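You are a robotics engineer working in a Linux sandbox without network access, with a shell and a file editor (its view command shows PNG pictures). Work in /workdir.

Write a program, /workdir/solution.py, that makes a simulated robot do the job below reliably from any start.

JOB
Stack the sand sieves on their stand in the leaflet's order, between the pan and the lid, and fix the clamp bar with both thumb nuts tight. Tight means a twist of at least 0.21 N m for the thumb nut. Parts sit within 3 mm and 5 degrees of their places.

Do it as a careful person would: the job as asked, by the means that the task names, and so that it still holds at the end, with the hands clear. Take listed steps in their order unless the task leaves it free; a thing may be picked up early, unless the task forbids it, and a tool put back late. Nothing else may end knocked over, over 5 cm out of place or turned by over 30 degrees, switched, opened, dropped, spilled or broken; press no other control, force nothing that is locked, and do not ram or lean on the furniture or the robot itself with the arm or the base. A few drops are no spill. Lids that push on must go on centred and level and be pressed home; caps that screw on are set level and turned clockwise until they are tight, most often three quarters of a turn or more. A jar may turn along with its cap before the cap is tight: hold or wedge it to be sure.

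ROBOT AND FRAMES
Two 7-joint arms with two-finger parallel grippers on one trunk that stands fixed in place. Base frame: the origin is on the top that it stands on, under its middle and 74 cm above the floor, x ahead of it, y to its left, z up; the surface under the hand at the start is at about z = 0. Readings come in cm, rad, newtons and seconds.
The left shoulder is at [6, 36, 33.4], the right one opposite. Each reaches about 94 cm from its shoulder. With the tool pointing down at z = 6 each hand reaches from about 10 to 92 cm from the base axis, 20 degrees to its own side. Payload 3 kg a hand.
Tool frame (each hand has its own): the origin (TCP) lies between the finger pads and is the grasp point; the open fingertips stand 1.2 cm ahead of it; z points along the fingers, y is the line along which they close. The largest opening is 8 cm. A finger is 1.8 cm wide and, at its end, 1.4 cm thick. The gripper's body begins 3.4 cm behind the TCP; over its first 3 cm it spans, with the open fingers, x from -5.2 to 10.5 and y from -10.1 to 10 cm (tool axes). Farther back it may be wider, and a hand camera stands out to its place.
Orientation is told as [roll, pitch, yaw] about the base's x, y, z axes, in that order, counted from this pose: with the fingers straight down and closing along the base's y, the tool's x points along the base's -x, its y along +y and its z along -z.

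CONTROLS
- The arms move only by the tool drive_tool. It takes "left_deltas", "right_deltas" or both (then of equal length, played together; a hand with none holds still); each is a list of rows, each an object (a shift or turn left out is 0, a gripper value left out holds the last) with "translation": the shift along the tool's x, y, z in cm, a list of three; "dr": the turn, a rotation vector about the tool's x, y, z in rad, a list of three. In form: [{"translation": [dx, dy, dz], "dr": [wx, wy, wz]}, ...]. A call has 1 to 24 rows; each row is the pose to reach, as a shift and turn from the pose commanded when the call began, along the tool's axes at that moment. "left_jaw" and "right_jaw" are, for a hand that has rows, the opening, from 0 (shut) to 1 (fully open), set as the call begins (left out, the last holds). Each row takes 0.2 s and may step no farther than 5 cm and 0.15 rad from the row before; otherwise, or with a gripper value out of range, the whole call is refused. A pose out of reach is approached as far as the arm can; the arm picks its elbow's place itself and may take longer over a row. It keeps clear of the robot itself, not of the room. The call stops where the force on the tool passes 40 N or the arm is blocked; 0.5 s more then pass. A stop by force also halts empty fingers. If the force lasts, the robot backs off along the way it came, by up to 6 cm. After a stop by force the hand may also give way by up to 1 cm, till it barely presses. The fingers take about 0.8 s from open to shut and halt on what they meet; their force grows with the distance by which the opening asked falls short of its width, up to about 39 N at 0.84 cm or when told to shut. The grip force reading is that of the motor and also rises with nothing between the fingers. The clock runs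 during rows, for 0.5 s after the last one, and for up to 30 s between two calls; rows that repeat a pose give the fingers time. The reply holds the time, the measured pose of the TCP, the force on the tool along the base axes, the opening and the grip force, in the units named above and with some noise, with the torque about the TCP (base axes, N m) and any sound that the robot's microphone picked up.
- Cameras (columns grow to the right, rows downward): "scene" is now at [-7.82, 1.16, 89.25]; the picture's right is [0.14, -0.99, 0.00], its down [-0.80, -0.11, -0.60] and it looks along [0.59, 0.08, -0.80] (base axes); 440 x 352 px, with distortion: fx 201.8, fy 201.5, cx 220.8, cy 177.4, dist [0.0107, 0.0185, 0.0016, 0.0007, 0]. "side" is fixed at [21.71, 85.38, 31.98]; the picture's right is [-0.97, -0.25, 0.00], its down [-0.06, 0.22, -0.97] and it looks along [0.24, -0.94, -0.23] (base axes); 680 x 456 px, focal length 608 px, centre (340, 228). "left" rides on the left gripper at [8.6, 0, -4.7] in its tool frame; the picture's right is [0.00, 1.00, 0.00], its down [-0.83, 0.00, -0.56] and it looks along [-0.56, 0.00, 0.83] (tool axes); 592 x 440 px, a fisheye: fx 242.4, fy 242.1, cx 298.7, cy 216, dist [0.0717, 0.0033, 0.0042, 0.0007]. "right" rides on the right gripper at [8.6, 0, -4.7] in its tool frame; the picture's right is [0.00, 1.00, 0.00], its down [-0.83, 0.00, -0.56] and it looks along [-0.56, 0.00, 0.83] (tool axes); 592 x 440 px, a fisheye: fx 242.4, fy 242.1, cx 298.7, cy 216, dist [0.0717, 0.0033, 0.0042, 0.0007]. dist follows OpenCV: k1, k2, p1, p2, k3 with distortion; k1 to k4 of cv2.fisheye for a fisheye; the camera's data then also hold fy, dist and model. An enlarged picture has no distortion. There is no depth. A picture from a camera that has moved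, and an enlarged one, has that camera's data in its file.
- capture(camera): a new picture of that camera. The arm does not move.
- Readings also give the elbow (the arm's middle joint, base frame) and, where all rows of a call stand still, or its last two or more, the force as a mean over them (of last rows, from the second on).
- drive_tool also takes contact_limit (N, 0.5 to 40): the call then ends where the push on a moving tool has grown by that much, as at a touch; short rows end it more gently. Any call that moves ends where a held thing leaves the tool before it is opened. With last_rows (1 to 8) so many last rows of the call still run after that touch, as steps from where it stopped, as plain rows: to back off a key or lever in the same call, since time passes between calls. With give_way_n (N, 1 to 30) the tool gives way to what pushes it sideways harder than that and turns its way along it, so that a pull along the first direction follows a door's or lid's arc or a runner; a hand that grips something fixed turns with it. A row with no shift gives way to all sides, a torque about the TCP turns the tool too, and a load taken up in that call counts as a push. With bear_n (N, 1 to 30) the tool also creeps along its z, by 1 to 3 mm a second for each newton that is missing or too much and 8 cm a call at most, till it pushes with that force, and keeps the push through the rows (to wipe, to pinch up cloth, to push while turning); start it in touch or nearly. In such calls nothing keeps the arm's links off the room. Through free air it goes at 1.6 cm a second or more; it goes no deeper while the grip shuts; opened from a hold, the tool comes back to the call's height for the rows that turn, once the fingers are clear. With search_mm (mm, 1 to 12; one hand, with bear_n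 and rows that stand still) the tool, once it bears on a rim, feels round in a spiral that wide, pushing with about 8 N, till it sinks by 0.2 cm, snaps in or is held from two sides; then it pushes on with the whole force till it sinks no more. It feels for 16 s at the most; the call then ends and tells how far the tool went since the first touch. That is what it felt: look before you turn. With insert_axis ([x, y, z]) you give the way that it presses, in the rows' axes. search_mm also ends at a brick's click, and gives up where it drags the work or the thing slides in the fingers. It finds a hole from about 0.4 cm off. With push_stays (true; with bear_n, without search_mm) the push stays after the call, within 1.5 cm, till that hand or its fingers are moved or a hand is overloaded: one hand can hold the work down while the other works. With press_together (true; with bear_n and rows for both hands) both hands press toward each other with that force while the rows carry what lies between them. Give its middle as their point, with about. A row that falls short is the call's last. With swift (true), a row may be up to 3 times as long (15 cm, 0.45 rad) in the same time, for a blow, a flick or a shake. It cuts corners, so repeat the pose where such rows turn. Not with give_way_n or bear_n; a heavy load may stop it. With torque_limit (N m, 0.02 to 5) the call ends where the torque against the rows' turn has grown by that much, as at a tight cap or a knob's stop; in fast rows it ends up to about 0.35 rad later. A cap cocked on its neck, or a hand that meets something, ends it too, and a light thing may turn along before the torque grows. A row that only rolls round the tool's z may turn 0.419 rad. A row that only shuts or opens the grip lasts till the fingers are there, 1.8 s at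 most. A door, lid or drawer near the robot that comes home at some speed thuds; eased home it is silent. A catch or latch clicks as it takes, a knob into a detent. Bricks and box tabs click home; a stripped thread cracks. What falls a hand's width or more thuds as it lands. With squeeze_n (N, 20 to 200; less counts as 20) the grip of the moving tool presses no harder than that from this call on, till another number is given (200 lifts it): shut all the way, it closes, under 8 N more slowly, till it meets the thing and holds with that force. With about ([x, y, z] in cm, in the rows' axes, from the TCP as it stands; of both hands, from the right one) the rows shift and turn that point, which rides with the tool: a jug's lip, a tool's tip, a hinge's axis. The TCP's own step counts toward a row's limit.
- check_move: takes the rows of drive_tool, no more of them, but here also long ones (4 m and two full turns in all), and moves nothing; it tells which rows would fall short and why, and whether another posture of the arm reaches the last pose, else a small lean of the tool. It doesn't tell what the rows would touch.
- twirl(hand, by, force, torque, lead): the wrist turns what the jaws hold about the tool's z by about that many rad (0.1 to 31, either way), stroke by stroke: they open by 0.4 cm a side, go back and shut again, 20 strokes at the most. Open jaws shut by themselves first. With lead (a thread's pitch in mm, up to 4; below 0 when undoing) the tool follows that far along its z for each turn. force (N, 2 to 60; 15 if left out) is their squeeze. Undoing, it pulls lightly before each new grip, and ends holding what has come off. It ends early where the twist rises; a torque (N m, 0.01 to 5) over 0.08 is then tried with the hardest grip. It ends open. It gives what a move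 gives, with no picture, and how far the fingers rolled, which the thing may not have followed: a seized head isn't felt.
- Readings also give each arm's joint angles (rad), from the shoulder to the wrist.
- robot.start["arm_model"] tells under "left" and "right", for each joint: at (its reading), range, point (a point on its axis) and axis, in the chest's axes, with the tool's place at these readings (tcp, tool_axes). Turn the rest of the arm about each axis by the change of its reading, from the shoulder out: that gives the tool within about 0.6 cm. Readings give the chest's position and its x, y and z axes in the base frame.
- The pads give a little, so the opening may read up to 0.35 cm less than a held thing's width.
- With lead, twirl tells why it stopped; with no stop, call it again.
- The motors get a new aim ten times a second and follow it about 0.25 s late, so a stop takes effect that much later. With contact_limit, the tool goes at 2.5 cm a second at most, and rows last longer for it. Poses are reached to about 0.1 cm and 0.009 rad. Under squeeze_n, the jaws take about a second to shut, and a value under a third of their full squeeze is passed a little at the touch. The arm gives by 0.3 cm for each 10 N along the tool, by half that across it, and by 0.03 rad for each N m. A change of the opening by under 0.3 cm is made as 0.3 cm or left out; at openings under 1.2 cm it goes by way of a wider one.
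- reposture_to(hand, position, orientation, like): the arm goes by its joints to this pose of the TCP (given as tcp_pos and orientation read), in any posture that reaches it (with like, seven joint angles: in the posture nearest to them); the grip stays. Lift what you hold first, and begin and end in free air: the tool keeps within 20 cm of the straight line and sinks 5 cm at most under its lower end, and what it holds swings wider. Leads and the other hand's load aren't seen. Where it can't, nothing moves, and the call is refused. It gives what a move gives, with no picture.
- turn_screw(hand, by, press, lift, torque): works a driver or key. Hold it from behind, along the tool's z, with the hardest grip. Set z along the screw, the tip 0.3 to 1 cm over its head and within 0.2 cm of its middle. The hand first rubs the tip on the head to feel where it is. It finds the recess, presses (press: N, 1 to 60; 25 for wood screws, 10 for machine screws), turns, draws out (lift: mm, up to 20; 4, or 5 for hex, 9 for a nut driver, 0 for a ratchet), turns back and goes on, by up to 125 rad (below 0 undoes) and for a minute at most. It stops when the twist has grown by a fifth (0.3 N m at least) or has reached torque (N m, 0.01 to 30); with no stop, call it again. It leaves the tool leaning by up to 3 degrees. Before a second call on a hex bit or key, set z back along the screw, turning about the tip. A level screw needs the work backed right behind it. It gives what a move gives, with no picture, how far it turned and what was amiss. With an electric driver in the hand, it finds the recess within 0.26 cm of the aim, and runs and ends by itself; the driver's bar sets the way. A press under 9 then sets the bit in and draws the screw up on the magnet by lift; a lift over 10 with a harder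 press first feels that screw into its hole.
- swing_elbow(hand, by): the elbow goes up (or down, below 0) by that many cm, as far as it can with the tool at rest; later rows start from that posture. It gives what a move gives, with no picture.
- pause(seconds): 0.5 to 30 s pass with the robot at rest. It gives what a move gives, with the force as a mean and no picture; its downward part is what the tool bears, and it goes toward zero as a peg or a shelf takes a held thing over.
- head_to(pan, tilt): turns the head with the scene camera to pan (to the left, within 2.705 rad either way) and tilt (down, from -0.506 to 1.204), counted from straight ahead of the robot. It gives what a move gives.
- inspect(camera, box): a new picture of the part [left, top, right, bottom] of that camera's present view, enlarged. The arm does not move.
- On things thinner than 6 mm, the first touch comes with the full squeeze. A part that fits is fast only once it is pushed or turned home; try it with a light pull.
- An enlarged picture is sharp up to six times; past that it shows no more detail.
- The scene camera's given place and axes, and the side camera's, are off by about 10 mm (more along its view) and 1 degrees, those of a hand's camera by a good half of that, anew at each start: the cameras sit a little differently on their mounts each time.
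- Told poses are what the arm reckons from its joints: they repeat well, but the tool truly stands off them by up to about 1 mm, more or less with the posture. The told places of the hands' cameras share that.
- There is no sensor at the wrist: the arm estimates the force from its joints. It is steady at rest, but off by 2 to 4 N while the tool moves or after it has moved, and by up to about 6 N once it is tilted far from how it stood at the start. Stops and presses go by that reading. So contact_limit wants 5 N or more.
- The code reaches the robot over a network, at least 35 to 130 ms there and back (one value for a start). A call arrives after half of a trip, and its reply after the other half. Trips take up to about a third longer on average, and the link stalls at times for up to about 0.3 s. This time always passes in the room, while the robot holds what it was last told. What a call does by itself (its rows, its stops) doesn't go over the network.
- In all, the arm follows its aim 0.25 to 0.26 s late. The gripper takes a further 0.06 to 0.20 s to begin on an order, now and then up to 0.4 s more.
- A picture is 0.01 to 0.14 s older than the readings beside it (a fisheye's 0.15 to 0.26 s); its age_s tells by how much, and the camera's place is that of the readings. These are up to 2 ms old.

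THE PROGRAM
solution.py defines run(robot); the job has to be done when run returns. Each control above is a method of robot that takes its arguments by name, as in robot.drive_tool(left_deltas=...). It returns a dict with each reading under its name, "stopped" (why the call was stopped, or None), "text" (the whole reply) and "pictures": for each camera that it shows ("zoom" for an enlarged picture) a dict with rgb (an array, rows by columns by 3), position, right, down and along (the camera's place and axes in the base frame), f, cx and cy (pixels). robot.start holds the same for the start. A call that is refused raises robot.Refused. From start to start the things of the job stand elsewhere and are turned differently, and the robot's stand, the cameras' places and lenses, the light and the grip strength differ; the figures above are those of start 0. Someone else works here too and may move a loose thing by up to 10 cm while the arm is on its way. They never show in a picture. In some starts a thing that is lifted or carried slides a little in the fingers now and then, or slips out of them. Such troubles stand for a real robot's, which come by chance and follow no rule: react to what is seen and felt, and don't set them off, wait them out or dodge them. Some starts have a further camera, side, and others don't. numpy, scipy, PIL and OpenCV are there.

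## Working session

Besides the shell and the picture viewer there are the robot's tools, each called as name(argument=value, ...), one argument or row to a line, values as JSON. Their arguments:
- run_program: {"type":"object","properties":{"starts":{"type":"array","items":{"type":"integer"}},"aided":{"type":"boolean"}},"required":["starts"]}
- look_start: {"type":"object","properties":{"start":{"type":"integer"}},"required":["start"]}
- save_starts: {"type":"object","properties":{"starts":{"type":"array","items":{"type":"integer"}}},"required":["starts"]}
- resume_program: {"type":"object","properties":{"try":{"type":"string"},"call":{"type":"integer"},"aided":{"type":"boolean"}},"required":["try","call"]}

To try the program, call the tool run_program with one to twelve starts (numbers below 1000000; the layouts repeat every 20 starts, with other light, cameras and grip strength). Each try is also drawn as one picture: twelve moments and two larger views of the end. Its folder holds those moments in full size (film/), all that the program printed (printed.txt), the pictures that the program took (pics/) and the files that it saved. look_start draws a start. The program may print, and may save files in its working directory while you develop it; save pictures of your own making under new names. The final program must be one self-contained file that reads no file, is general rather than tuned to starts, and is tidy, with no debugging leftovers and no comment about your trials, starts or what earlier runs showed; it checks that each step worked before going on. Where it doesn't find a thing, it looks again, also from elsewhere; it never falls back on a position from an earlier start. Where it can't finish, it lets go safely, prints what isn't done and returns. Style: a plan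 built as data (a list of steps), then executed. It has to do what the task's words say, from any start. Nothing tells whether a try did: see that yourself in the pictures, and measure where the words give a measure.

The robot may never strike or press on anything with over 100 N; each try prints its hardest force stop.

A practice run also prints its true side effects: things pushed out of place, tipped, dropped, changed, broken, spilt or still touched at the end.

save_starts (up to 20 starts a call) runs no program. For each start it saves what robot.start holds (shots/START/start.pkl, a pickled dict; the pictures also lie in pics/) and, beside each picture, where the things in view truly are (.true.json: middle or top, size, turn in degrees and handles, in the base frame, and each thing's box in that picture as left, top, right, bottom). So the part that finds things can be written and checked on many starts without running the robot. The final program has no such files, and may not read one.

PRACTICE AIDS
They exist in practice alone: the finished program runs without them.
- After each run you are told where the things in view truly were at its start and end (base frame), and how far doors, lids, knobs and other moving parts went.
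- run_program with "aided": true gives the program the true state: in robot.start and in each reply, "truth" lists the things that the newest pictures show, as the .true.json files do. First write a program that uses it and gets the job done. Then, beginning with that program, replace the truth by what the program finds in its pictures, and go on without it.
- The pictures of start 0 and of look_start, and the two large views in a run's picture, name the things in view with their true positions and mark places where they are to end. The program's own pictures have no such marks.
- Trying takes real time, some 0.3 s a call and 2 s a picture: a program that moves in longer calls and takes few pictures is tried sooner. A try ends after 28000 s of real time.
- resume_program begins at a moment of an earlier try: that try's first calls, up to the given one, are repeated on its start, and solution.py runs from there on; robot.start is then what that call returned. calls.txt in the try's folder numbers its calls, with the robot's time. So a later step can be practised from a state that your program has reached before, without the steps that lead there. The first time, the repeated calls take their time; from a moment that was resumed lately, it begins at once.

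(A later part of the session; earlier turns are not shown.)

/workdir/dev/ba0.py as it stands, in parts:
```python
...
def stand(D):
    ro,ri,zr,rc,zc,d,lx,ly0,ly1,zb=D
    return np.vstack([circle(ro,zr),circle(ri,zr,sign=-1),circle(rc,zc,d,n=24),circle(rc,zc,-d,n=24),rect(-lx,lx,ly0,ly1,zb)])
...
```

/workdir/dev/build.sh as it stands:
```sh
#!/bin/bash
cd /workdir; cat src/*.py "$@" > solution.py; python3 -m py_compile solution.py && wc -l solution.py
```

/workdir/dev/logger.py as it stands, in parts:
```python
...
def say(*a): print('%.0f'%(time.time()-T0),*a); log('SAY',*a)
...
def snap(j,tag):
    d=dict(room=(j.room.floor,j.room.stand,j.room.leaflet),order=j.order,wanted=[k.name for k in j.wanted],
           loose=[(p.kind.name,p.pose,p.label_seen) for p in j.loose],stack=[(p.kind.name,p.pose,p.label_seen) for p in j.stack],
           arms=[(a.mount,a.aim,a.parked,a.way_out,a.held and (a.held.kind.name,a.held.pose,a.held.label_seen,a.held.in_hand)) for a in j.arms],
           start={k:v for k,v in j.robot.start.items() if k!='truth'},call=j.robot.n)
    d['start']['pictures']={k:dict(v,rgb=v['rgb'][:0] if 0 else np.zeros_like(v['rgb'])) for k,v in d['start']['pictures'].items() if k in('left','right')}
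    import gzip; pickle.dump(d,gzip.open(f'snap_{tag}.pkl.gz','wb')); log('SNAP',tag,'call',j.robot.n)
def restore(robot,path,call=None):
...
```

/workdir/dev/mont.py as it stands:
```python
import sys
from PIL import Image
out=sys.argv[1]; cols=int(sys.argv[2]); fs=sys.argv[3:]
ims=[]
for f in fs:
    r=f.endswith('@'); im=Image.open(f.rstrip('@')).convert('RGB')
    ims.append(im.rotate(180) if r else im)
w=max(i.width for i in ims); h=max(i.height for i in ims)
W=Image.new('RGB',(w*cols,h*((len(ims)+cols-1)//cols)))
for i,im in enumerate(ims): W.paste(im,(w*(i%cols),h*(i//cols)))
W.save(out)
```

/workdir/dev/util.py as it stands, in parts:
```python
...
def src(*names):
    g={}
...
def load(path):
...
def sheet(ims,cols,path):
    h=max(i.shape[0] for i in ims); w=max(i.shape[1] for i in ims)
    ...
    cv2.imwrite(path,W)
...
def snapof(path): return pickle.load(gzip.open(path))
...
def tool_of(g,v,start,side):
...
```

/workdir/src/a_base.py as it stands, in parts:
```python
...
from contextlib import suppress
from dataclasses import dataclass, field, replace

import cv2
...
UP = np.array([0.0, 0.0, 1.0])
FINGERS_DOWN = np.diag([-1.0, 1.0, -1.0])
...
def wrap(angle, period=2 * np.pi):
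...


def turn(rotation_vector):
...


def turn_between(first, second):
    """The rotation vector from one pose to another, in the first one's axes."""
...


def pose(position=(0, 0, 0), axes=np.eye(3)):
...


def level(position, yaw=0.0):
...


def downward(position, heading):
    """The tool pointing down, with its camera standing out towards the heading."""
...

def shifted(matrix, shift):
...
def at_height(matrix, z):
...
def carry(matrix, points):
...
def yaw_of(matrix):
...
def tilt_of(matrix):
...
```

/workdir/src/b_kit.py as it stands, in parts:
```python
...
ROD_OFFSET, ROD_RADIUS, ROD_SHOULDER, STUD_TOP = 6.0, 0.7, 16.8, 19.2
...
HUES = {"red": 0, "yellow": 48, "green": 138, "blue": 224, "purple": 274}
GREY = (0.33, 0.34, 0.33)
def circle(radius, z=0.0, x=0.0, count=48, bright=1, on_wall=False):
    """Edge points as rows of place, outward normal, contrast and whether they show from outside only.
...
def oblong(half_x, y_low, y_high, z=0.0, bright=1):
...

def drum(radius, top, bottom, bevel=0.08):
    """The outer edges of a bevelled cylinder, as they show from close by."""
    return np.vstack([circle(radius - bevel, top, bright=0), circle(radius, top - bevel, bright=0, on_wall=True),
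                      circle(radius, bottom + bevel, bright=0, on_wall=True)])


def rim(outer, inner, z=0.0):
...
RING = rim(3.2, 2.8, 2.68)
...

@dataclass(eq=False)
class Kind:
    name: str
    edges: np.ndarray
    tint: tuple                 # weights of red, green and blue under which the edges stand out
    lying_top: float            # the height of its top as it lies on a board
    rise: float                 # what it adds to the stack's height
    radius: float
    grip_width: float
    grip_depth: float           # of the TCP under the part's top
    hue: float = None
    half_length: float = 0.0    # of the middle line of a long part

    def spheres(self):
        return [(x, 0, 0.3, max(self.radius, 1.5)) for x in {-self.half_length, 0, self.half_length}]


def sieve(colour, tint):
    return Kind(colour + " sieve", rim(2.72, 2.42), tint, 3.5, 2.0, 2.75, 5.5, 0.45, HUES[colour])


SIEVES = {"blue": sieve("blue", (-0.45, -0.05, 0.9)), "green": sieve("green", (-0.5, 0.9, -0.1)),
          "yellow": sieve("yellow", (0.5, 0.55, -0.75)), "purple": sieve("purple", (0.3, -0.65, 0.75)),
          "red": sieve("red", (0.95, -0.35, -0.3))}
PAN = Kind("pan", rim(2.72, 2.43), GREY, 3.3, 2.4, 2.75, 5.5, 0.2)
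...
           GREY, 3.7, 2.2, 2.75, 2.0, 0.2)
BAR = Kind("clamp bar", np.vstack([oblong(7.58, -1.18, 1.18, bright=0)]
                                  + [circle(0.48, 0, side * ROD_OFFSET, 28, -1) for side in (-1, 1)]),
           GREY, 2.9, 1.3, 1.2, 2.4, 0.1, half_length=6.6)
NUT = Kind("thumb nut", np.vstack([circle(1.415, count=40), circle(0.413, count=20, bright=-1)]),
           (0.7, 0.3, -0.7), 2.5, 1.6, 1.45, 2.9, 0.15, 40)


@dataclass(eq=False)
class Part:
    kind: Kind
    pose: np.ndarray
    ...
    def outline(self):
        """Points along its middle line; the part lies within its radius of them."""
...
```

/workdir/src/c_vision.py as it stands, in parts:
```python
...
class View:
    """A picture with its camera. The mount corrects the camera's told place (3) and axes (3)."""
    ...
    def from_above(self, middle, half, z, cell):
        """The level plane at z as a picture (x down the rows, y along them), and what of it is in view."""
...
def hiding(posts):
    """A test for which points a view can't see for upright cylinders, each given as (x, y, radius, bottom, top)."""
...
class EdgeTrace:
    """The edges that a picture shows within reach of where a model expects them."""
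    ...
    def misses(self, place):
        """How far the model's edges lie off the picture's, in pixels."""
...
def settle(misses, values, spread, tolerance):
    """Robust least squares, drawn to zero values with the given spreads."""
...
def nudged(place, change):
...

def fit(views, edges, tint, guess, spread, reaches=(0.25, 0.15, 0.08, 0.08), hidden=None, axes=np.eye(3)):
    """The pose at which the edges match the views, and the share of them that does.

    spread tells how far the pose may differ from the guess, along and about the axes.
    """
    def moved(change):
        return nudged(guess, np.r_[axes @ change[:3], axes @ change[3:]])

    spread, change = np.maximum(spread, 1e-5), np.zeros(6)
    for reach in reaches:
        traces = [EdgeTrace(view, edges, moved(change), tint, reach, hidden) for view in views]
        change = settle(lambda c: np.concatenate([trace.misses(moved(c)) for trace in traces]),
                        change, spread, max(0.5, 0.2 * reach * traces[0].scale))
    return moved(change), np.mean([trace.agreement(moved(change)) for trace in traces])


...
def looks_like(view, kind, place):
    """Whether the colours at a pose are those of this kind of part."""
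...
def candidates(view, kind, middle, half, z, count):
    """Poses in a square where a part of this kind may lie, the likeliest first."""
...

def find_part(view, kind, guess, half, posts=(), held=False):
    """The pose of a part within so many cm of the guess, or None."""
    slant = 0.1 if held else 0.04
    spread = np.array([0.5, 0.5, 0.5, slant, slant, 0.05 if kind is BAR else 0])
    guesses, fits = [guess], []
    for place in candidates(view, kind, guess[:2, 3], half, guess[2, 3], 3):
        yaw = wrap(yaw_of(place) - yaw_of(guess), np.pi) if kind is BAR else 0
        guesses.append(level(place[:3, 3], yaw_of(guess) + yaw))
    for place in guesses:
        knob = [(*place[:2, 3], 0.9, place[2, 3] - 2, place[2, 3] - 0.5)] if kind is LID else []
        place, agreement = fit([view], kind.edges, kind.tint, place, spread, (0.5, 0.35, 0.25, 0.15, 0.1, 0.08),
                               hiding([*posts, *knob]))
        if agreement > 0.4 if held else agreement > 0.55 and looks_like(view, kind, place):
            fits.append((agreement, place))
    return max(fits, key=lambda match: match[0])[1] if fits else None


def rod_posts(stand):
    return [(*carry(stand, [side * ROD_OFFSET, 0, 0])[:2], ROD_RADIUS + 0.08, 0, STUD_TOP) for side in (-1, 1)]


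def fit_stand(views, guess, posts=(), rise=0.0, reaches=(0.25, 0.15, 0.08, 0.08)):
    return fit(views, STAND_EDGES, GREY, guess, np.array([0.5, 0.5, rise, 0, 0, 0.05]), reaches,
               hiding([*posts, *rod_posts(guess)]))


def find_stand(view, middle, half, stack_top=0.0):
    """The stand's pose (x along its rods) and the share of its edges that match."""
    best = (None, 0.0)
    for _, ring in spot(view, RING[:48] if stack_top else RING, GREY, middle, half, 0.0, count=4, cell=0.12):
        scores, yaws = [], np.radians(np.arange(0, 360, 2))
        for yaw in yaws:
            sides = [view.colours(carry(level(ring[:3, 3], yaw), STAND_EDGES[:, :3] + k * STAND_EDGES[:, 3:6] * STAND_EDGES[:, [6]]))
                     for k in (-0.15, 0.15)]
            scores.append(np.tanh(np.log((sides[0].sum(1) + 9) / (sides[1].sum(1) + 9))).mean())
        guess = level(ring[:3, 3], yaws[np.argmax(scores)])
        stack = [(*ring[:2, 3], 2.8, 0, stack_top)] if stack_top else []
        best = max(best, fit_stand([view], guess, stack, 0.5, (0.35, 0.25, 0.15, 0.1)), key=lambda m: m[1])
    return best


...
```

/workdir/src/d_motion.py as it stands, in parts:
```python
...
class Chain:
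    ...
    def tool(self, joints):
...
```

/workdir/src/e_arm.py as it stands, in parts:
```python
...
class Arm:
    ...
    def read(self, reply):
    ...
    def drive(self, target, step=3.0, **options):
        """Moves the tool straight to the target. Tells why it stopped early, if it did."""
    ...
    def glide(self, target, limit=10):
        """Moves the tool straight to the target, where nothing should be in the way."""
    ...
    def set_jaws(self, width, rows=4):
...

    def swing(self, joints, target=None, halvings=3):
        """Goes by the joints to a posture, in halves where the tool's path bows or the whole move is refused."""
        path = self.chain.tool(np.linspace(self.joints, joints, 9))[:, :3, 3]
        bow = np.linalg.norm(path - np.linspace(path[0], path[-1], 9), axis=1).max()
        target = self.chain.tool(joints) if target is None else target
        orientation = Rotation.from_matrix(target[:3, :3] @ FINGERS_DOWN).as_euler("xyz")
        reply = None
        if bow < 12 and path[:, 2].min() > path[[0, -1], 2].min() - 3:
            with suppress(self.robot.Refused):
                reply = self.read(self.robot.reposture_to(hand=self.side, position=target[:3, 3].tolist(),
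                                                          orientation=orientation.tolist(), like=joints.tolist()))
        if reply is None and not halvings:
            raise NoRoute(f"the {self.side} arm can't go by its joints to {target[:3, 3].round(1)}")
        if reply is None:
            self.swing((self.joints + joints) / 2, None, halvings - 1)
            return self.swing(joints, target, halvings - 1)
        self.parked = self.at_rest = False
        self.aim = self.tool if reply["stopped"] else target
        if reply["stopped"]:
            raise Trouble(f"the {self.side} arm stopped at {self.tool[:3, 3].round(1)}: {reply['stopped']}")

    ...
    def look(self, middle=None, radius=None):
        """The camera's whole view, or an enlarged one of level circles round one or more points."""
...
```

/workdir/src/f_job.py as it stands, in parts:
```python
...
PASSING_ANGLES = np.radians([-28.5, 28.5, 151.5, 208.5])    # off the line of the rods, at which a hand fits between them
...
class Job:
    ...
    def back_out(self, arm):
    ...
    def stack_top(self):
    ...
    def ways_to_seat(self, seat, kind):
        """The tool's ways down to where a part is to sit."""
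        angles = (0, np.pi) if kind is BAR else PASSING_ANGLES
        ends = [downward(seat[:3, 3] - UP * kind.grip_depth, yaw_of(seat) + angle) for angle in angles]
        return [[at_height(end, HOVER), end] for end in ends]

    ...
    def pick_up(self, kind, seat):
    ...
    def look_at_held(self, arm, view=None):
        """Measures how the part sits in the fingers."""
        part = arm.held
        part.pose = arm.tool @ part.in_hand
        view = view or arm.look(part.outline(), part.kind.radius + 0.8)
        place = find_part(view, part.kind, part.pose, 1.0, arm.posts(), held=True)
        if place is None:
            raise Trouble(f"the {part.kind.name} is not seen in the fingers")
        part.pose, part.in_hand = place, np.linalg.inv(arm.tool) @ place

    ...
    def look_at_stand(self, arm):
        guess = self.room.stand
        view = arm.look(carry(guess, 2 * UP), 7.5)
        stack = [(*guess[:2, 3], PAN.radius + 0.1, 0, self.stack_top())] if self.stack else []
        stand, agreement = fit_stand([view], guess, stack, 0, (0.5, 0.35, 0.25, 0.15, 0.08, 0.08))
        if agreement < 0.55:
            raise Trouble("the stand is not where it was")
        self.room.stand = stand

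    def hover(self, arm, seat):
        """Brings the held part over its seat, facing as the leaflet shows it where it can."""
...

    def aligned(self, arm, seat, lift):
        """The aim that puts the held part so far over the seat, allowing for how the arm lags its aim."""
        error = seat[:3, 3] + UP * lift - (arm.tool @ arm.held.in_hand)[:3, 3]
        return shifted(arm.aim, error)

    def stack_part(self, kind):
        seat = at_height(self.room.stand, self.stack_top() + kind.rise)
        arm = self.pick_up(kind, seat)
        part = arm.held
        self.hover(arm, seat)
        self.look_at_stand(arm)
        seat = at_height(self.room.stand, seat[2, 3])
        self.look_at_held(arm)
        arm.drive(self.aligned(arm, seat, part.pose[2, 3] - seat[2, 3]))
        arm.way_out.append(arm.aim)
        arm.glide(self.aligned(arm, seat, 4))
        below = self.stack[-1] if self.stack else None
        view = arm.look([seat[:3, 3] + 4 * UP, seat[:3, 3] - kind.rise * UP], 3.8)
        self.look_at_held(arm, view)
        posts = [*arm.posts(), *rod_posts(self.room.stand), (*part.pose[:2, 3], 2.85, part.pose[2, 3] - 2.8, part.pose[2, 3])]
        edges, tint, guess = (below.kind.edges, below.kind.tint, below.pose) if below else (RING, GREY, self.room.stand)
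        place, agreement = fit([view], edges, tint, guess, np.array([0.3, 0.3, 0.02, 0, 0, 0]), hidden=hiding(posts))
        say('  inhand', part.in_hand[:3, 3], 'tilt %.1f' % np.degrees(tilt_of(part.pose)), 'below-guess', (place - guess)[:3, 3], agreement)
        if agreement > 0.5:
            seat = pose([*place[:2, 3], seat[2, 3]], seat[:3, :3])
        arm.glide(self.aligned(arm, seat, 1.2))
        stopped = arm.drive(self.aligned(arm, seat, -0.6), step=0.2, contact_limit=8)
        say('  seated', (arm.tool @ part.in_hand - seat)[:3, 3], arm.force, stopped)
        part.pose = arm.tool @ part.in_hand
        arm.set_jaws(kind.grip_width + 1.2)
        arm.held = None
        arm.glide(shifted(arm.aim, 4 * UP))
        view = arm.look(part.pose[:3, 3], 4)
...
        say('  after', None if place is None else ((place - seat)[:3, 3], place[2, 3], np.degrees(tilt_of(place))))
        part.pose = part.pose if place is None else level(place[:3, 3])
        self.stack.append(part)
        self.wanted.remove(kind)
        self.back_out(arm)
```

```bash
cd /workdir && python3 - <<'E'
p='src/b_kit.py'; s=open(p).read()
s=s.replace("bottom, bevel=0.08","bottom, bevel=0.06")
old=s[s.index('@dataclass(eq=False)\nclass Kind'):s.index('@dataclass(eq=False)\nclass Part')]
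new='''@dataclass(eq=False)
class Kind:
    name: str
    edges: np.ndarray           # by which it is found
    fine_edges: np.ndarray      # by which it is measured
    tint: tuple                 # weights of red, green and blue under which the edges stand out
    lying_top: float            # the height of its top as it lies on a board
    rise: float                 # what it adds to the stack's height
    radius: float
    grip_width: float
    grip_depth: float           # of the TCP under the part's top
    hue: float = None
    half_length: float = 0.0    # of the middle line of a long part

    def spheres(self):
        return [(x, 0, 0.3, max(self.radius, 1.5)) for x in {-self.half_length, 0, self.half_length}]


def cup(name, tint, lying_top, rise, grip_depth, hue=None):
    fine_edges = np.vstack([drum(2.75, 0, -rise), circle(2.42, bright=-1)])
    return Kind(name, rim(2.72, 2.42), fine_edges, tint, lying_top, rise, 2.75, 5.5, grip_depth, hue)


SIEVE_TINTS = {"blue": (-0.45, -0.05, 0.9), "green": (-0.5, 0.9, -0.1), "yellow": (0.5, 0.55, -0.75),
               "purple": (0.3, -0.65, 0.75), "red": (0.95, -0.35, -0.3)}
SIEVES = {colour: cup(f"{colour} sieve", tint, 3.5, 2.0, 0.45, HUES[colour]) for colour, tint in SIEVE_TINTS.items()}
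PAN = cup("pan", GREY, 3.3, 2.4, 0.2)
LID = Kind("lid", np.vstack([circle(2.72, -1.88, count=72, bright=0.7), circle(0.985, -0.22, count=24, bright=-1)]),
           np.vstack([drum(2.75, -1.8, -2.2), circle(0.9, -0.03, bright=-1)]), GREY, 3.7, 2.2, 2.75, 2.0, 0.2)
BAR_EDGES = np.vstack([oblong(7.58, -1.18, 1.18, bright=0)]
                      + [circle(0.48, 0, side * ROD_OFFSET, 28, -1) for side in (-1, 1)])
BAR = Kind("clamp bar", BAR_EDGES, BAR_EDGES, GREY, 2.9, 1.3, 1.2, 2.4, 0.1, half_length=6.6)
NUT_EDGES = np.vstack([circle(1.415, count=40), circle(0.413, count=20, bright=-1)])
NUT = Kind("thumb nut", NUT_EDGES, NUT_EDGES, (0.7, 0.3, -0.7), 2.5, 1.6, 1.45, 2.9, 0.15, 40)


'''
s=s.replace(old,new)
s=s.replace("\n\n@dataclass(eq=False)\nclass Kind","STUD_EDGES = np.vstack([circle(0.3, STUD_TOP, side * ROD_OFFSET, 32, 0) for side in (-1, 1)])\n\n\n@dataclass(eq=False)\nclass Kind")
open(p,'w').write(s)

p='src/c_vision.py'; s=open(p).read()
old=s[s.index('def find_part'):s.index('def rod_posts')]
new='''def hiding_part(kind, place, posts):
    knob = [(*place[:2, 3], 0.85, place[2, 3] - 2, place[2, 3] - 0.5)] if kind is LID else []
    return hiding([*posts, *knob])


def find_part(view, kind, guess, half, posts=()):
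    """The pose of a part that lies within so many cm of the guess, or None."""
    spread = np.array([0.5, 0.5, 0.5, 0.04, 0.04, 0.05 if kind is BAR else 0])
    guesses = [guess]
    for place in candidates(view, kind, guess[:2, 3], half, guess[2, 3], 3):
        yaw = wrap(yaw_of(place) - yaw_of(guess), np.pi) if kind is BAR else 0
        guesses.append(level(place[:3, 3], yaw_of(guess) + yaw))
    fits = [fit(view, kind.edges, kind.tint, place, spread, WIDE_REACHES, hiding_part(kind, place, posts))
            for place in guesses]
    fits = [(place, agreement) for place, agreement in fits if agreement > 0.5 and looks_like(view, kind, place)]
    if not fits:
        return None
    place = max(fits, key=lambda match: match[1])[0]
    finer, agreement = fit(view, kind.fine_edges, kind.tint, place, spread, FINE_REACHES, hiding_part(kind, place, posts))
    return finer if agreement > 0.7 else place


def find_held(view, kind, tool, in_hand, posts):
    """The pose of a part between the pads, where it may have slid or swivelled, or None."""
    spread = np.array([0.5, 0.1, 0.5, 0.003, 0.1, 0.01 if kind is BAR else 0])

    def match(x, z, pitch, reaches):
        guess = tool @ pose([x, 0, z], turn([0, pitch, 0])) @ in_hand
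        return fit(view, kind.fine_edges, kind.tint, guess, spread, reaches, hiding_part(kind, guess, posts), tool[:3, :3])

    place, agreement = match(0, 0, 0, FINE_REACHES)
    if agreement < 0.7:
        slides = product((-0.6, -0.3, 0, 0.3, 0.6), (0, 0.3, 0.6, 0.9), (-0.15, 0, 0.15))
        place, agreement = max((match(*slide, (0.25, *FINE_REACHES)) for slide in slides), key=lambda m: m[1])
    return place if agreement > 0.6 else None


'''
s=s.replace(old,new)
s=s.replace('''def fit(views, edges, tint, guess, spread, reaches=(0.25, 0.15, 0.08, 0.08), hidden=None, axes=np.eye(3)):
    """The pose at which the edges match the views,''','''def fit(view, edges, tint, guess, spread, reaches, hidden=None, axes=np.eye(3)):
    """The pose at which the edges match the view,''')
s=s.replace('''        traces = [EdgeTrace(view, edges, moved(change), tint, reach, hidden) for view in views]
        change = settle(lambda c: np.concatenate([trace.misses(moved(c)) for trace in traces]),
                        change, spread, max(0.5, 0.2 * reach * traces[0].scale))
    return moved(change), np.mean([trace.agreement(moved(change)) for trace in traces])''','''        trace = EdgeTrace(view, edges, moved(change), tint, reach, hidden)
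        change = settle(lambda c: trace.misses(moved(c)), change, spread, max(0.5, 0.2 * reach * trace.scale))
    return moved(change), trace.agreement(moved(change))''')
s=s.replace('''def fit_stand(views, guess, posts=(), rise=0.0, reaches=(0.25, 0.15, 0.08, 0.08)):
    return fit(views,''','''def fit_stand(view, guess, posts, rise, reaches):
    return fit(view,''').replace("fit_stand([view], guess","fit_stand(view, guess")
s=s.replace("seeing\n\n\n","seeing\n\nWIDE_REACHES, FINE_REACHES = (0.5, 0.35, 0.25, 0.15, 0.1, 0.08), (0.12, 0.08, 0.06, 0.06)\n\n\n",1)
open(p,'w').write(s)
p='src/a_base.py'; s=open(p).read()
s=s.replace("from dataclasses import dataclass, field, replace\n","from dataclasses import dataclass, replace\nfrom itertools import product\n"); open(p,'w').write(s)

p='src/f_job.py'; s=open(p).read()
s=s.replace("find_part(view, part.kind, part.pose, 1.0, arm.posts(), held=True)","find_held(view, part.kind, arm.tool, part.in_hand, arm.posts())")
s=s.replace("fit_stand([view], guess, stack, 0, (0.5, 0.35, 0.25, 0.15, 0.08, 0.08))","fit_stand(view, guess, stack, 0, WIDE_REACHES)")
s=s[:s.index("    def aligned(")]+'''    def aligned(self, arm, seat, lift):
        """The aim that puts the held part level and so far over the seat, allowing for how the arm lags its aim."""
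        place = arm.tool @ arm.held.in_hand
        twist = np.cross(place[:3, 2], UP)
        if arm.held.kind is BAR:
            twist += UP * wrap(yaw_of(seat) - yaw_of(place), np.pi)
        shift = seat[:3, 3] + UP * lift - turn(twist) @ (place - arm.tool)[:3, 3] - arm.tool[:3, 3]
        return nudged(arm.aim, np.r_[shift, twist])

    def misfit(self, arm, seat):
        """The held part's offset from its seat."""
        return (arm.tool @ arm.held.in_hand - seat)[:3, 3]

    def home_in(self, arm, seat, lift):
        for _ in range(4):
            arm.glide(self.aligned(arm, seat, lift))
            say('   home', self.misfit(arm, seat), np.degrees(tilt_of(arm.tool @ arm.held.in_hand)))
            if np.linalg.norm(self.misfit(arm, seat)[:2]) < 0.04:
                return

    def lower_onto(self, arm, seat):
        arm.drive(shifted(arm.aim, -UP * (self.misfit(arm, seat)[2] + 0.5)), step=0.2, contact_limit=8)
        say('   touch', self.misfit(arm, seat), arm.force)
        if self.misfit(arm, seat)[2] > 0.2:
            arm.press(10, search_mm=4)
            say('   search', self.misfit(arm, seat), arm.force)

    def stack_part(self, kind, off=0):
        seat = at_height(self.room.stand, self.stack_top() + kind.rise)
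        arm = self.pick_up(kind, seat)
        part = arm.held
        self.hover(arm, seat)
        self.look_at_stand(arm)
        seat = at_height(self.room.stand, seat[2, 3])
        self.look_at_held(arm)
        arm.drive(self.aligned(arm, seat, part.pose[2, 3] - seat[2, 3]))
        arm.way_out.append(arm.aim)
        arm.glide(self.aligned(arm, seat, 4))
        below = self.stack[-1] if self.stack else None
        view = arm.look([seat[:3, 3] + 4 * UP, seat[:3, 3] - kind.rise * UP], 3.8)
        self.look_at_held(arm, view)
        posts = [*arm.posts(), *rod_posts(self.room.stand), (*part.pose[:2, 3], 2.85, part.pose[2, 3] - 2.8, part.pose[2, 3])]
        edges, tint, guess = (below.kind.fine_edges, below.kind.tint, below.pose) if below else (RING, GREY, self.room.stand)
        spread = np.array([0.3, 0.3, 0.02, 0, 0, 0])
        rough = fit(view, below.kind.edges if below else RING, tint, guess, spread, WIDE_REACHES, hiding(posts))[0]
        place, agreement = fit(view, edges, tint, rough, spread, FINE_REACHES, hiding(posts))
        say('  inhand', part.in_hand[:3, 3], 'tilt %.1f' % np.degrees(tilt_of(part.pose)), 'below-guess', (place - guess)[:3, 3], agreement)
        if agreement > 0.5:
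            seat = pose([*place[:2, 3], seat[2, 3]], seat[:3, :3])
        self.home_in(arm, shifted(seat, [off, 0, 0]), 1.2)
        self.lower_onto(arm, seat)
        part.pose = arm.tool @ part.in_hand
        arm.set_jaws(kind.grip_width + 1.2)
        arm.held = None
        arm.glide(shifted(arm.aim, 4 * UP))
        view = arm.look(part.pose[:3, 3], 4)
        place = find_part(view, kind, part.pose, 0.5, [*arm.posts(), *rod_posts(self.room.stand)])
        say('  after', None if place is None else ((place - seat)[:3, 3], place[2, 3], np.degrees(tilt_of(place))))
        part.pose = part.pose if place is None else level(place[:3, 3])
        self.stack.append(part)
        self.wanted.remove(kind)
        self.back_out(arm)


'''
open(p,'w').write(s)
p='src/e_arm.py'; s=open(p).read()
s=s.replace('''    def swing(self''','''    def press(self, force, **options):
        still = [{"translation": [0, 0, 0]}] * 3
        reply = self.read(self.robot.drive_tool(**{f"{self.side}_deltas": still}, bear_n=force, **options))
        self.aim, self.at_rest = self.tool, False
        return reply

    def swing(self''')
open(p,'w').write(s)
E
cat > dev/x3.py <<'E'
def run(robot):
    j=restore(robot,'/workdir/runs/019_start0/snap_red.pkl.gz',257)
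    j.stack_part(LID,0.3); snap(j,'lid')
    seat=at_height(j.room.stand,j.stack_top()+BAR.rise)
    arm=j.pick_up(BAR,seat); say(arm.side,arm.opening,arm.held.in_hand[:3,3],np.degrees(turn_between(pose(axes=FINGERS_DOWN),arm.held.in_hand)))
    j.hover(arm,seat); snap(j,'barhover')
    over=arm.aim
    for y in (-7,7):
        arm.drive(over@pose([0,y,0])); 
        studs=carry(j.room.stand,[[s*6,0,19.2] for s in(-1,1)])
        arm.look(); vs=[arm.look(s,1.5) for s in studs]
        for k,v in enumerate(vs):
            p,a=fit(v,STUD_EDGES[32*k:32*k+32],GREY,j.room.stand,np.array([.3,.3,0,0,0,0]),(0.25,0.15,0.1,0.06,0.05)); say(y,k,(p-j.room.stand)[:3,3],a)
    arm.drive(over)
    j.look_at_held(arm); say(arm.held.in_hand[:3,3],np.degrees(turn_between(pose(axes=FINGERS_DOWN),arm.held.in_hand)))
    j.home_in(arm,seat,2.8)
    j.lower_onto(arm,seat)
    arm.look()
    arm.set_jaws(3.6); part=arm.held; part.pose=arm.tool@part.in_hand; arm.held=None; arm.glide(at_height(arm.aim,25))
    p=find_part(arm.look(part.outline(),2.5),BAR,part.pose,0.5,arm.posts()); say('bar',None if p is None else (p[:3,3],(p-seat)[:3,3],np.degrees(turn_between(seat,p))))
    j.stack.append(part); j.wanted.remove(BAR); snap(j,'bar')
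E
dev/build.sh dev/logger.py dev/x3.py
```

```text
1225 solution.py
```

resume_program(
  try="runs/019_start0",
  call=257,
)

```text
start 0: the program ran to its end; ended at 460 s after 73 calls; force stops 0; side effects: none; picture: runs/021_start0/film.png
truly, at the start (base frame, cm): sieve stand middle [34.8, 1.3, 9.6], turned -100.0 degrees; sieve pan middle [27.3, -26.3, 2.1], turned -69.0 degrees; blue sieve middle [45.4, 20.8, 2.2], turned -17.0 degrees; green sieve middle [31.1, 34.3, 2.2], turned -92.0 degrees; yellow sieve middle [43.5, 35.7, 2.2], turned -150.0 degrees; purple sieve middle [30.5, 20.3, 2.2], turned -92.0 degrees; red sieve middle [37.8, 27.0, 2.2], turned -92.0 degrees; sieve lid middle [31.6, -37.5, 2.3], turned -69.0 degrees; clamp bar middle [42.6, -26.9, 2.3], turned -69.0 degrees; thumb nut middle [34.7, -25.1, 1.7], turned -69.0 degrees; thumb nut middle [39.0, -33.6, 1.7], turned -152.0 degrees; sieve leaflet middle [62.6, -6.5, 13.3], turned -90.0 degrees; clamp board middle [35.1, -29.8, 1.0], turned -69.0 degrees; sieve board middle [37.8, 27.0, 0.5], turned -92.0 degrees
truly, at the end (base frame, cm): sieve stand middle [34.8, 1.3, 9.6], turned -100.0 degrees; sieve pan middle [34.9, 1.3, 3.3], turned 103.0 degrees; blue sieve middle [34.9, 1.3, 5.2], turned -101.0 degrees; green sieve middle [34.9, 1.3, 7.2], turned 36.0 degrees; yellow sieve middle [34.9, 1.3, 9.1], turned -99.0 degrees; purple sieve middle [35.0, 1.3, 11.1], turned 79.0 degrees; red sieve middle [35.0, 1.4, 13.1], turned -100.0 degrees; sieve lid middle [35.1, 1.4, 15.2], turned -177.0 degrees; clamp bar middle [34.9, 1.3, 17.3], turned 80.0 degrees; thumb nut middle [34.7, -25.1, 1.7], turned -69.0 degrees; thumb nut middle [39.0, -33.6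, 1.7], turned -152.0 degrees; sieve leaflet middle [62.6, -6.5, 13.3], turned -90.0 degrees; sieve board middle [37.8, 27.0, 0.5], turned -92.0 degrees; clamp board middle [35.1, -29.8, 1.0], turned -69.0 degrees
45   inhand [-0.13  0.05 -0.08] tilt 0.3 below-guess [0.03 0.03 0.03] 0.8913043478260869
47    home [0.01 0.02 1.19] 0.27867830149343004
50    touch [0.34 0.05 0.45] [-2.3 -0.3  1.5]
60    search [ 0.21  0.24 -0.25] [-0.8 -0.2 -0.2]
67   after (array([-0.03,  0.04, -0.07]), np.float64(16.572346327985244), np.float64(2.1626499486441646))
85 right 2.35 [-0.03  0.06 -0.08] [ -0.1   -0.03 179.94]
99 -7 0 [ 0.02 -0.2  -0.  ] 1.0
99 -7 1 [ 0.06 -0.06 -0.  ] 1.0
105 7 0 [-0.1  -0.12 -0.  ] 1.0
105 7 1 [-0.08 -0.02 -0.  ] 0.96875
110 [-0.05  0.06 -0.09] [   0.14    0.04 -179.94]
111    home [-0.1   0.01  2.72] 0.09367335291808428
112    home [0.03 0.03 2.91] 0.09367335291808428
113    home [0.   0.01 2.74] 0.03490436113669012
121    touch [0.03 0.04 0.04] [-1.7  0.1  0.4]
132 bar (array([34.77,  1.29, 17.98]), array([ 0.02, -0.06,  0.11]), array([ 0.46,  0.53, -0.04]))
```

```bash
cd /workdir && grep -E 'SNAP|search_mm' runs/021_start0/log.txt | cut -c1-900; tail -1 runs/021_start0/calls.txt
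python3 - <<'E'
p='src/f_job.py'; s=open(p).read()
s=s.replace("        angles = (0, np.pi) if kind is BAR else PASSING_ANGLES\n","        angles = {BAR: (0, np.pi), NUT: np.radians(np.arange(0, 360, 30))}.get(kind, PASSING_ANGLES)\n")
open(p,'w').write(s)
E
cat > dev/x3.py <<'E'
def run(robot):
    j=restore(robot,'/workdir/runs/021_start0/snap_bar.pkl.gz')
    seat=j.room.stand@pose([6,0,20.8])
    arm=j.pick_up(NUT,seat); say(arm.side,arm.opening,arm.held.in_hand[:3,3],np.degrees(turn_between(pose(axes=FINGERS_DOWN),arm.held.in_hand)))
    j.hover(arm,seat)
    v=arm.look([seat[:3,3]-1.6*UP,arm.tool[:3,3]],2)
    j.look_at_held(arm,v); say(arm.held.in_hand[:3,3],np.degrees(tilt_of(arm.held.pose)))
    p,a=fit(v,STUD_EDGES[32:],GREY,j.room.stand,np.array([.3,.3,0,0,0,0]),(0.25,0.15,0.1,0.06,0.05)); say((p-j.room.stand)[:3,3],a)
    snap(j,'nuthover')
E
dev/build.sh dev/logger.py dev/x3.py
```

```text
60 285 drive_tool {'right_deltas': ([0, 0, 0], [0], 3), 'bear_n': 10, 'search_mm': 4} -> t405.9 p[35.04, 1.32, 16.31] o[0.002, 0.01, 0.904] q[ 0.78  0.07  0.13  2.48 -0.01  0.6   0.01] F[-0.8, -0.2, -0.2] T[-0.06, -0.03, -0.17] w1.88 ["right joints allow a turn about the tool's z of: [2.094, -3.665]", 'the right tool went since the first touch: [-0.17, 0.16, -0.62]', 'stopped in row 3 (right hand): it sank and bears again, or is held from two sides; the commanded pose is now the measured one']
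67 SNAP lid call 290
93 SNAP barhover call 306
132 SNAP bar call 329
329 460.3 s inspect
1213 solution.py
```

resume_program(
  try="runs/021_start0",
  call=329,
)

```text
start 0: the program ran to its end; ended at 487 s after 19 calls; force stops 0; side effects: sv nut1 is still touched; picture: runs/022_start0/film.png
truly, at the start (base frame, cm): sieve stand middle [34.8, 1.3, 9.6], turned -100.0 degrees; sieve pan middle [27.3, -26.3, 2.1], turned -69.0 degrees; blue sieve middle [45.4, 20.8, 2.2], turned -17.0 degrees; green sieve middle [31.1, 34.3, 2.2], turned -92.0 degrees; yellow sieve middle [43.5, 35.7, 2.2], turned -150.0 degrees; purple sieve middle [30.5, 20.3, 2.2], turned -92.0 degrees; red sieve middle [37.8, 27.0, 2.2], turned -92.0 degrees; sieve lid middle [31.6, -37.5, 2.3], turned -69.0 degrees; clamp bar middle [42.6, -26.9, 2.3], turned -69.0 degrees; thumb nut middle [34.7, -25.1, 1.7], turned -69.0 degrees; thumb nut middle [39.0, -33.6, 1.7], turned -152.0 degrees; sieve leaflet middle [62.6, -6.5, 13.3], turned -90.0 degrees; clamp board middle [35.1, -29.8, 1.0], turned -69.0 degrees; sieve board middle [37.8, 27.0, 0.5], turned -92.0 degrees
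truly, at the end (base frame, cm): sieve stand middle [34.8, 1.3, 9.6], turned -100.0 degrees; sieve pan middle [34.8, 1.3, 3.3], turned 103.0 degrees; blue sieve middle [34.9, 1.3, 5.2], turned -101.0 degrees; green sieve middle [34.9, 1.3, 7.2], turned 35.0 degrees; yellow sieve middle [34.9, 1.3, 9.1], turned -99.0 degrees; purple sieve middle [34.9, 1.2, 11.1], turned 80.0 degrees; red sieve middle [35.0, 1.3, 13.1], turned -101.0 degrees; sieve lid middle [35.0, 1.3, 15.2], turned -177.0 degrees; clamp bar middle [34.9, 1.3, 17.3], turned 80.0 degrees; thumb nut middle [34.7, -25.1, 1.7], turned -69.0 degrees; thumb nut middle [33.9, -4.4, 23.2], turned -112.0 degrees; sieve leaflet middle [62.6, -6.5, 13.3], turned -90.0 degrees; clamp board middle [35.1, -29.8, 1.0], turned -69.0 degrees; sieve board middle [37.8, 27.0, 0.5], turned -92.0 degrees
176 right 2.75 [-0.21  0.09  0.08] [ -0.34   0.52 -39.99]
190 [-0.33  0.07  0.15] 0.3924630335382026
190 [-0.06 -0.08 -0.  ] 1.0
```

```bash
cd /workdir && A=$(ls runs/021_start0/pics/*.png); echo $A; B=$(ls runs/022_start0/pics/*.png); python3 dev/mont.py view/m.png 3 $(echo "$A" | sed -n '6p;11p' ) $(echo "$A" | tail -1) $B
```

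```text
runs/021_start0/pics/305_zoom.png runs/021_start0/pics/313_zoom.png runs/021_start0/pics/320_zoom.png runs/021_start0/pics/321_zoom.png runs/021_start0/pics/325_zoom.png runs/021_start0/pics/333_zoom.png runs/021_start0/pics/340_zoom.png runs/021_start0/pics/348_zoom.png runs/021_start0/pics/354_right.png runs/021_start0/pics/355_zoom.png runs/021_start0/pics/356_zoom.png runs/021_start0/pics/359_right.png runs/021_start0/pics/360_zoom.png runs/021_start0/pics/361_zoom.png runs/021_start0/pics/364_zoom.png runs/021_start0/pics/371_right.png runs/021_start0/pics/375_zoom.png
```

View /workdir/view/m.png

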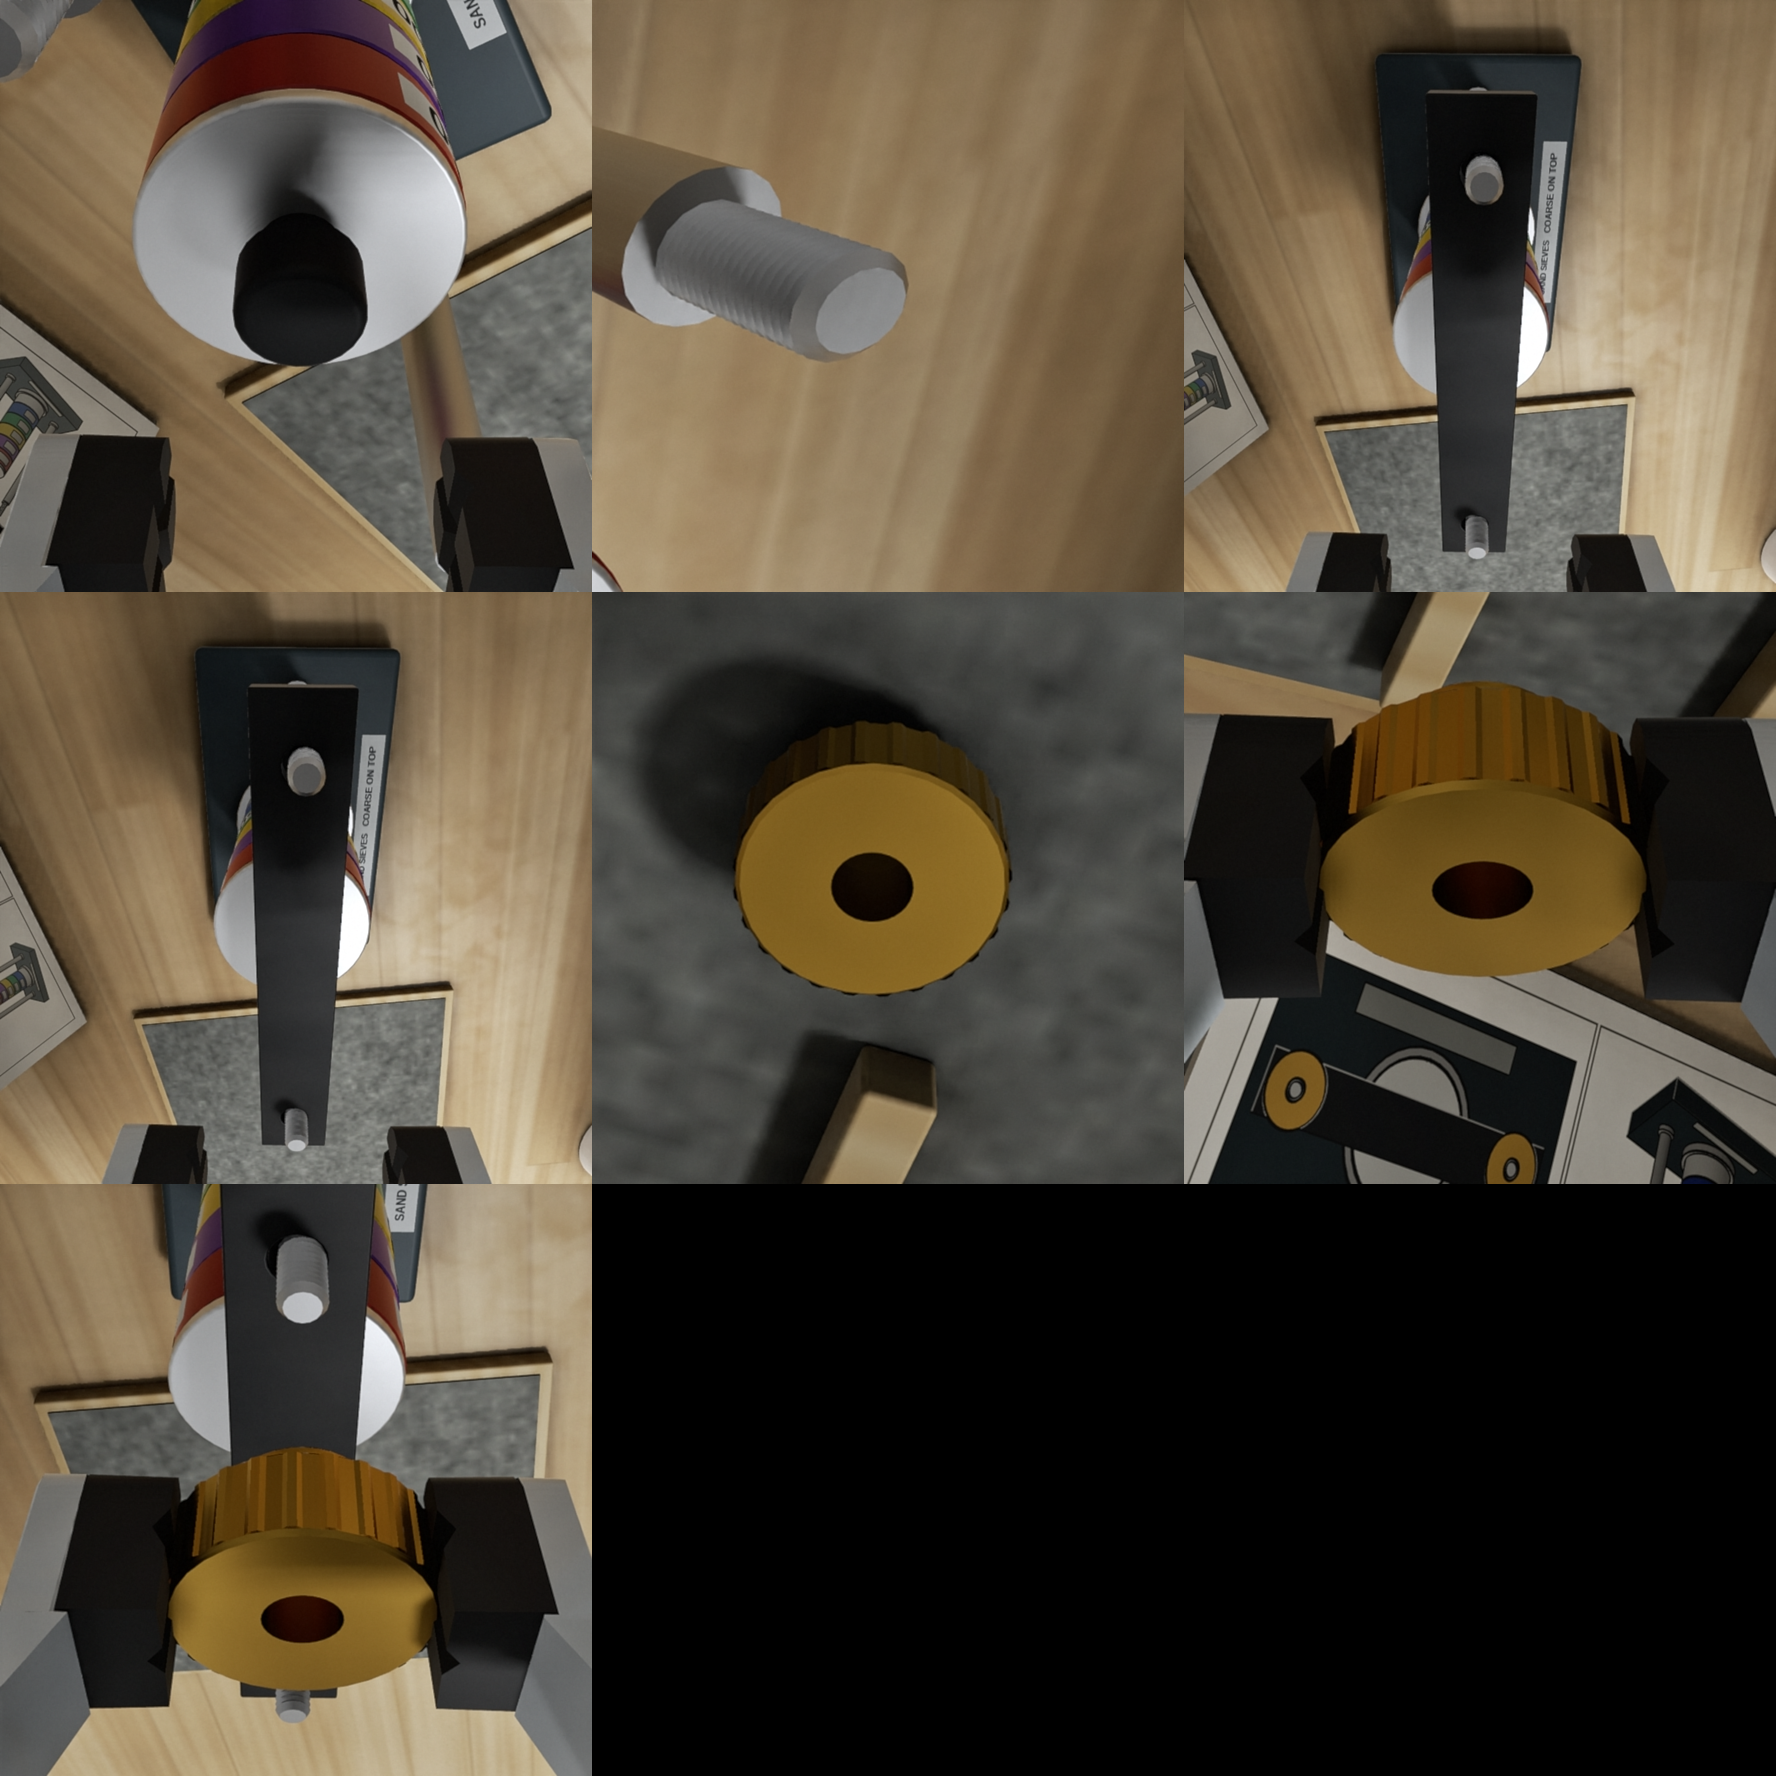

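```bash
cd /workdir && ls runs/022_start0/pics/*.png; grep -E 'drive_tool|SNAP' runs/022_start0/log.txt | cut -c1-200; cat > dev/t_nut.py <<'E'
sys=__import__('sys'); sys.path.insert(0,'dev')
from util import *
G=src(); globals().update(G)
S=snapof('runs/022_start0/snap_nuthover.pkl.gz'); m=S['arms'][1][0]
F=sorted(glob.glob('runs/022_start0/pics/*.png'))[-3:]
lens,t0=tool_of(G,None,S['start'],'right'); off=np.linalg.inv(t0)@lens.told
ims=[]
for k,f in enumerate(F):
    v=View(load(f),m); r=v.told[:3,0]; T=downward((0,0,0),np.arctan2(r[1],r[0])+np.pi/2); tool=shifted(T,v.told[:3,3]-(T@off)[:3,3])
    g=level([39,-33.6,2.52]) if k==0 else level(tool[:3,3]+[0,0,-0.05])
    p,a=fit(v,circle(0.413,count=40,bright=-1),NUT.tint,g,np.array([.5,.5,0,0,0,0]),WIDE_REACHES); print(tool[:3,3],p[:3,3],(np.linalg.inv(tool)@p)[:3,3],a)
    col,_,_=v.from_above(p[:2,3],1.8,p[2,3],1.8/295); im=(255*(np.clip(col,0,255)/255)**0.7).astype(np.uint8)[:,:,::-1].copy()
    for r in (0.4,1.35,1.45): cv2.circle(im,(295,295),int(r/1.8*295),(255,0,0))
    ims.append(im)
sheet(ims,3,'view/m.png')
E
python3 dev/t_nut.py
```

```text
runs/022_start0/pics/375_zoom.png
runs/022_start0/pics/382_zoom.png
runs/022_start0/pics/390_zoom.png
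runs/022_start0/pics/395_zoom.png
157 334 drive_tool {'right_deltas': ([0, 0, 0], [0], 1), 'right_jaw': 0.59} -> t471.0 p[38.77, -33.47, 10.45] o[0.001, 0.004, 0.698] q[ 0.04 -0.09  0.04  2.95  0.01  0.29 -0.63] F[1.1, -0.4, -1.0] T[0
161 338 drive_tool {'right_deltas': ([0.12, -0.18, 0.0], [0.0, 0.0, 0.0], 1)} -> t473.0 p[38.8, -33.74, 10.45] o[0.001, 0.004, 0.698] q[ 0.03 -0.09  0.04  2.95  0.01  0.29 -0.64] F[-0.3, 0.4, -0.9] T[
165 339 drive_tool {'right_deltas': ([-0.0, 0.0, 7.99], [0.0, 0.0, 0.0], 3), 'contact_limit': 10} -> t476.8 p[38.83, -33.76, 2.51] o[0.001, 0.004, 0.698] q[ 0.04  0.27 -0.01  2.88 -0.14 -0.01 -0.53] F
169 340 drive_tool {'right_deltas': ([0, 0, 0], [0], 5), 'right_jaw': 0.0} -> t478.7 p[38.83, -33.76, 2.51] o[0.001, 0.002, 0.698] q[ 0.04  0.27 -0.01  2.88 -0.14 -0.01 -0.53] F[-0.6, 0.6, -1.7] T[-0.
172 341 drive_tool {'right_deltas': ([-0.0, 0.0, -7.99], [0.0, 0.0, 0.0], 3)} -> t479.9 p[38.76, -33.72, 10.43] o[0.001, 0.004, 0.698] q[-0.07 -0.09  0.16  2.95  0.05  0.29 -0.66] F[-2.1, -1.0, -2.0] 
190 SNAP nuthover call 348
[ 38.81 -33.46  10.46] [ 38.9  -33.65   2.52] [ 0.04 -0.2   7.94] 1.0
[ 38.86 -33.66  10.49] [ 38.84 -33.57  10.44] [-0.04  0.08  0.05] 1.0
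[33.8  -4.54 23.98] [33.76 -4.46 23.93] [-0.07  0.06  0.05] 1.0
```

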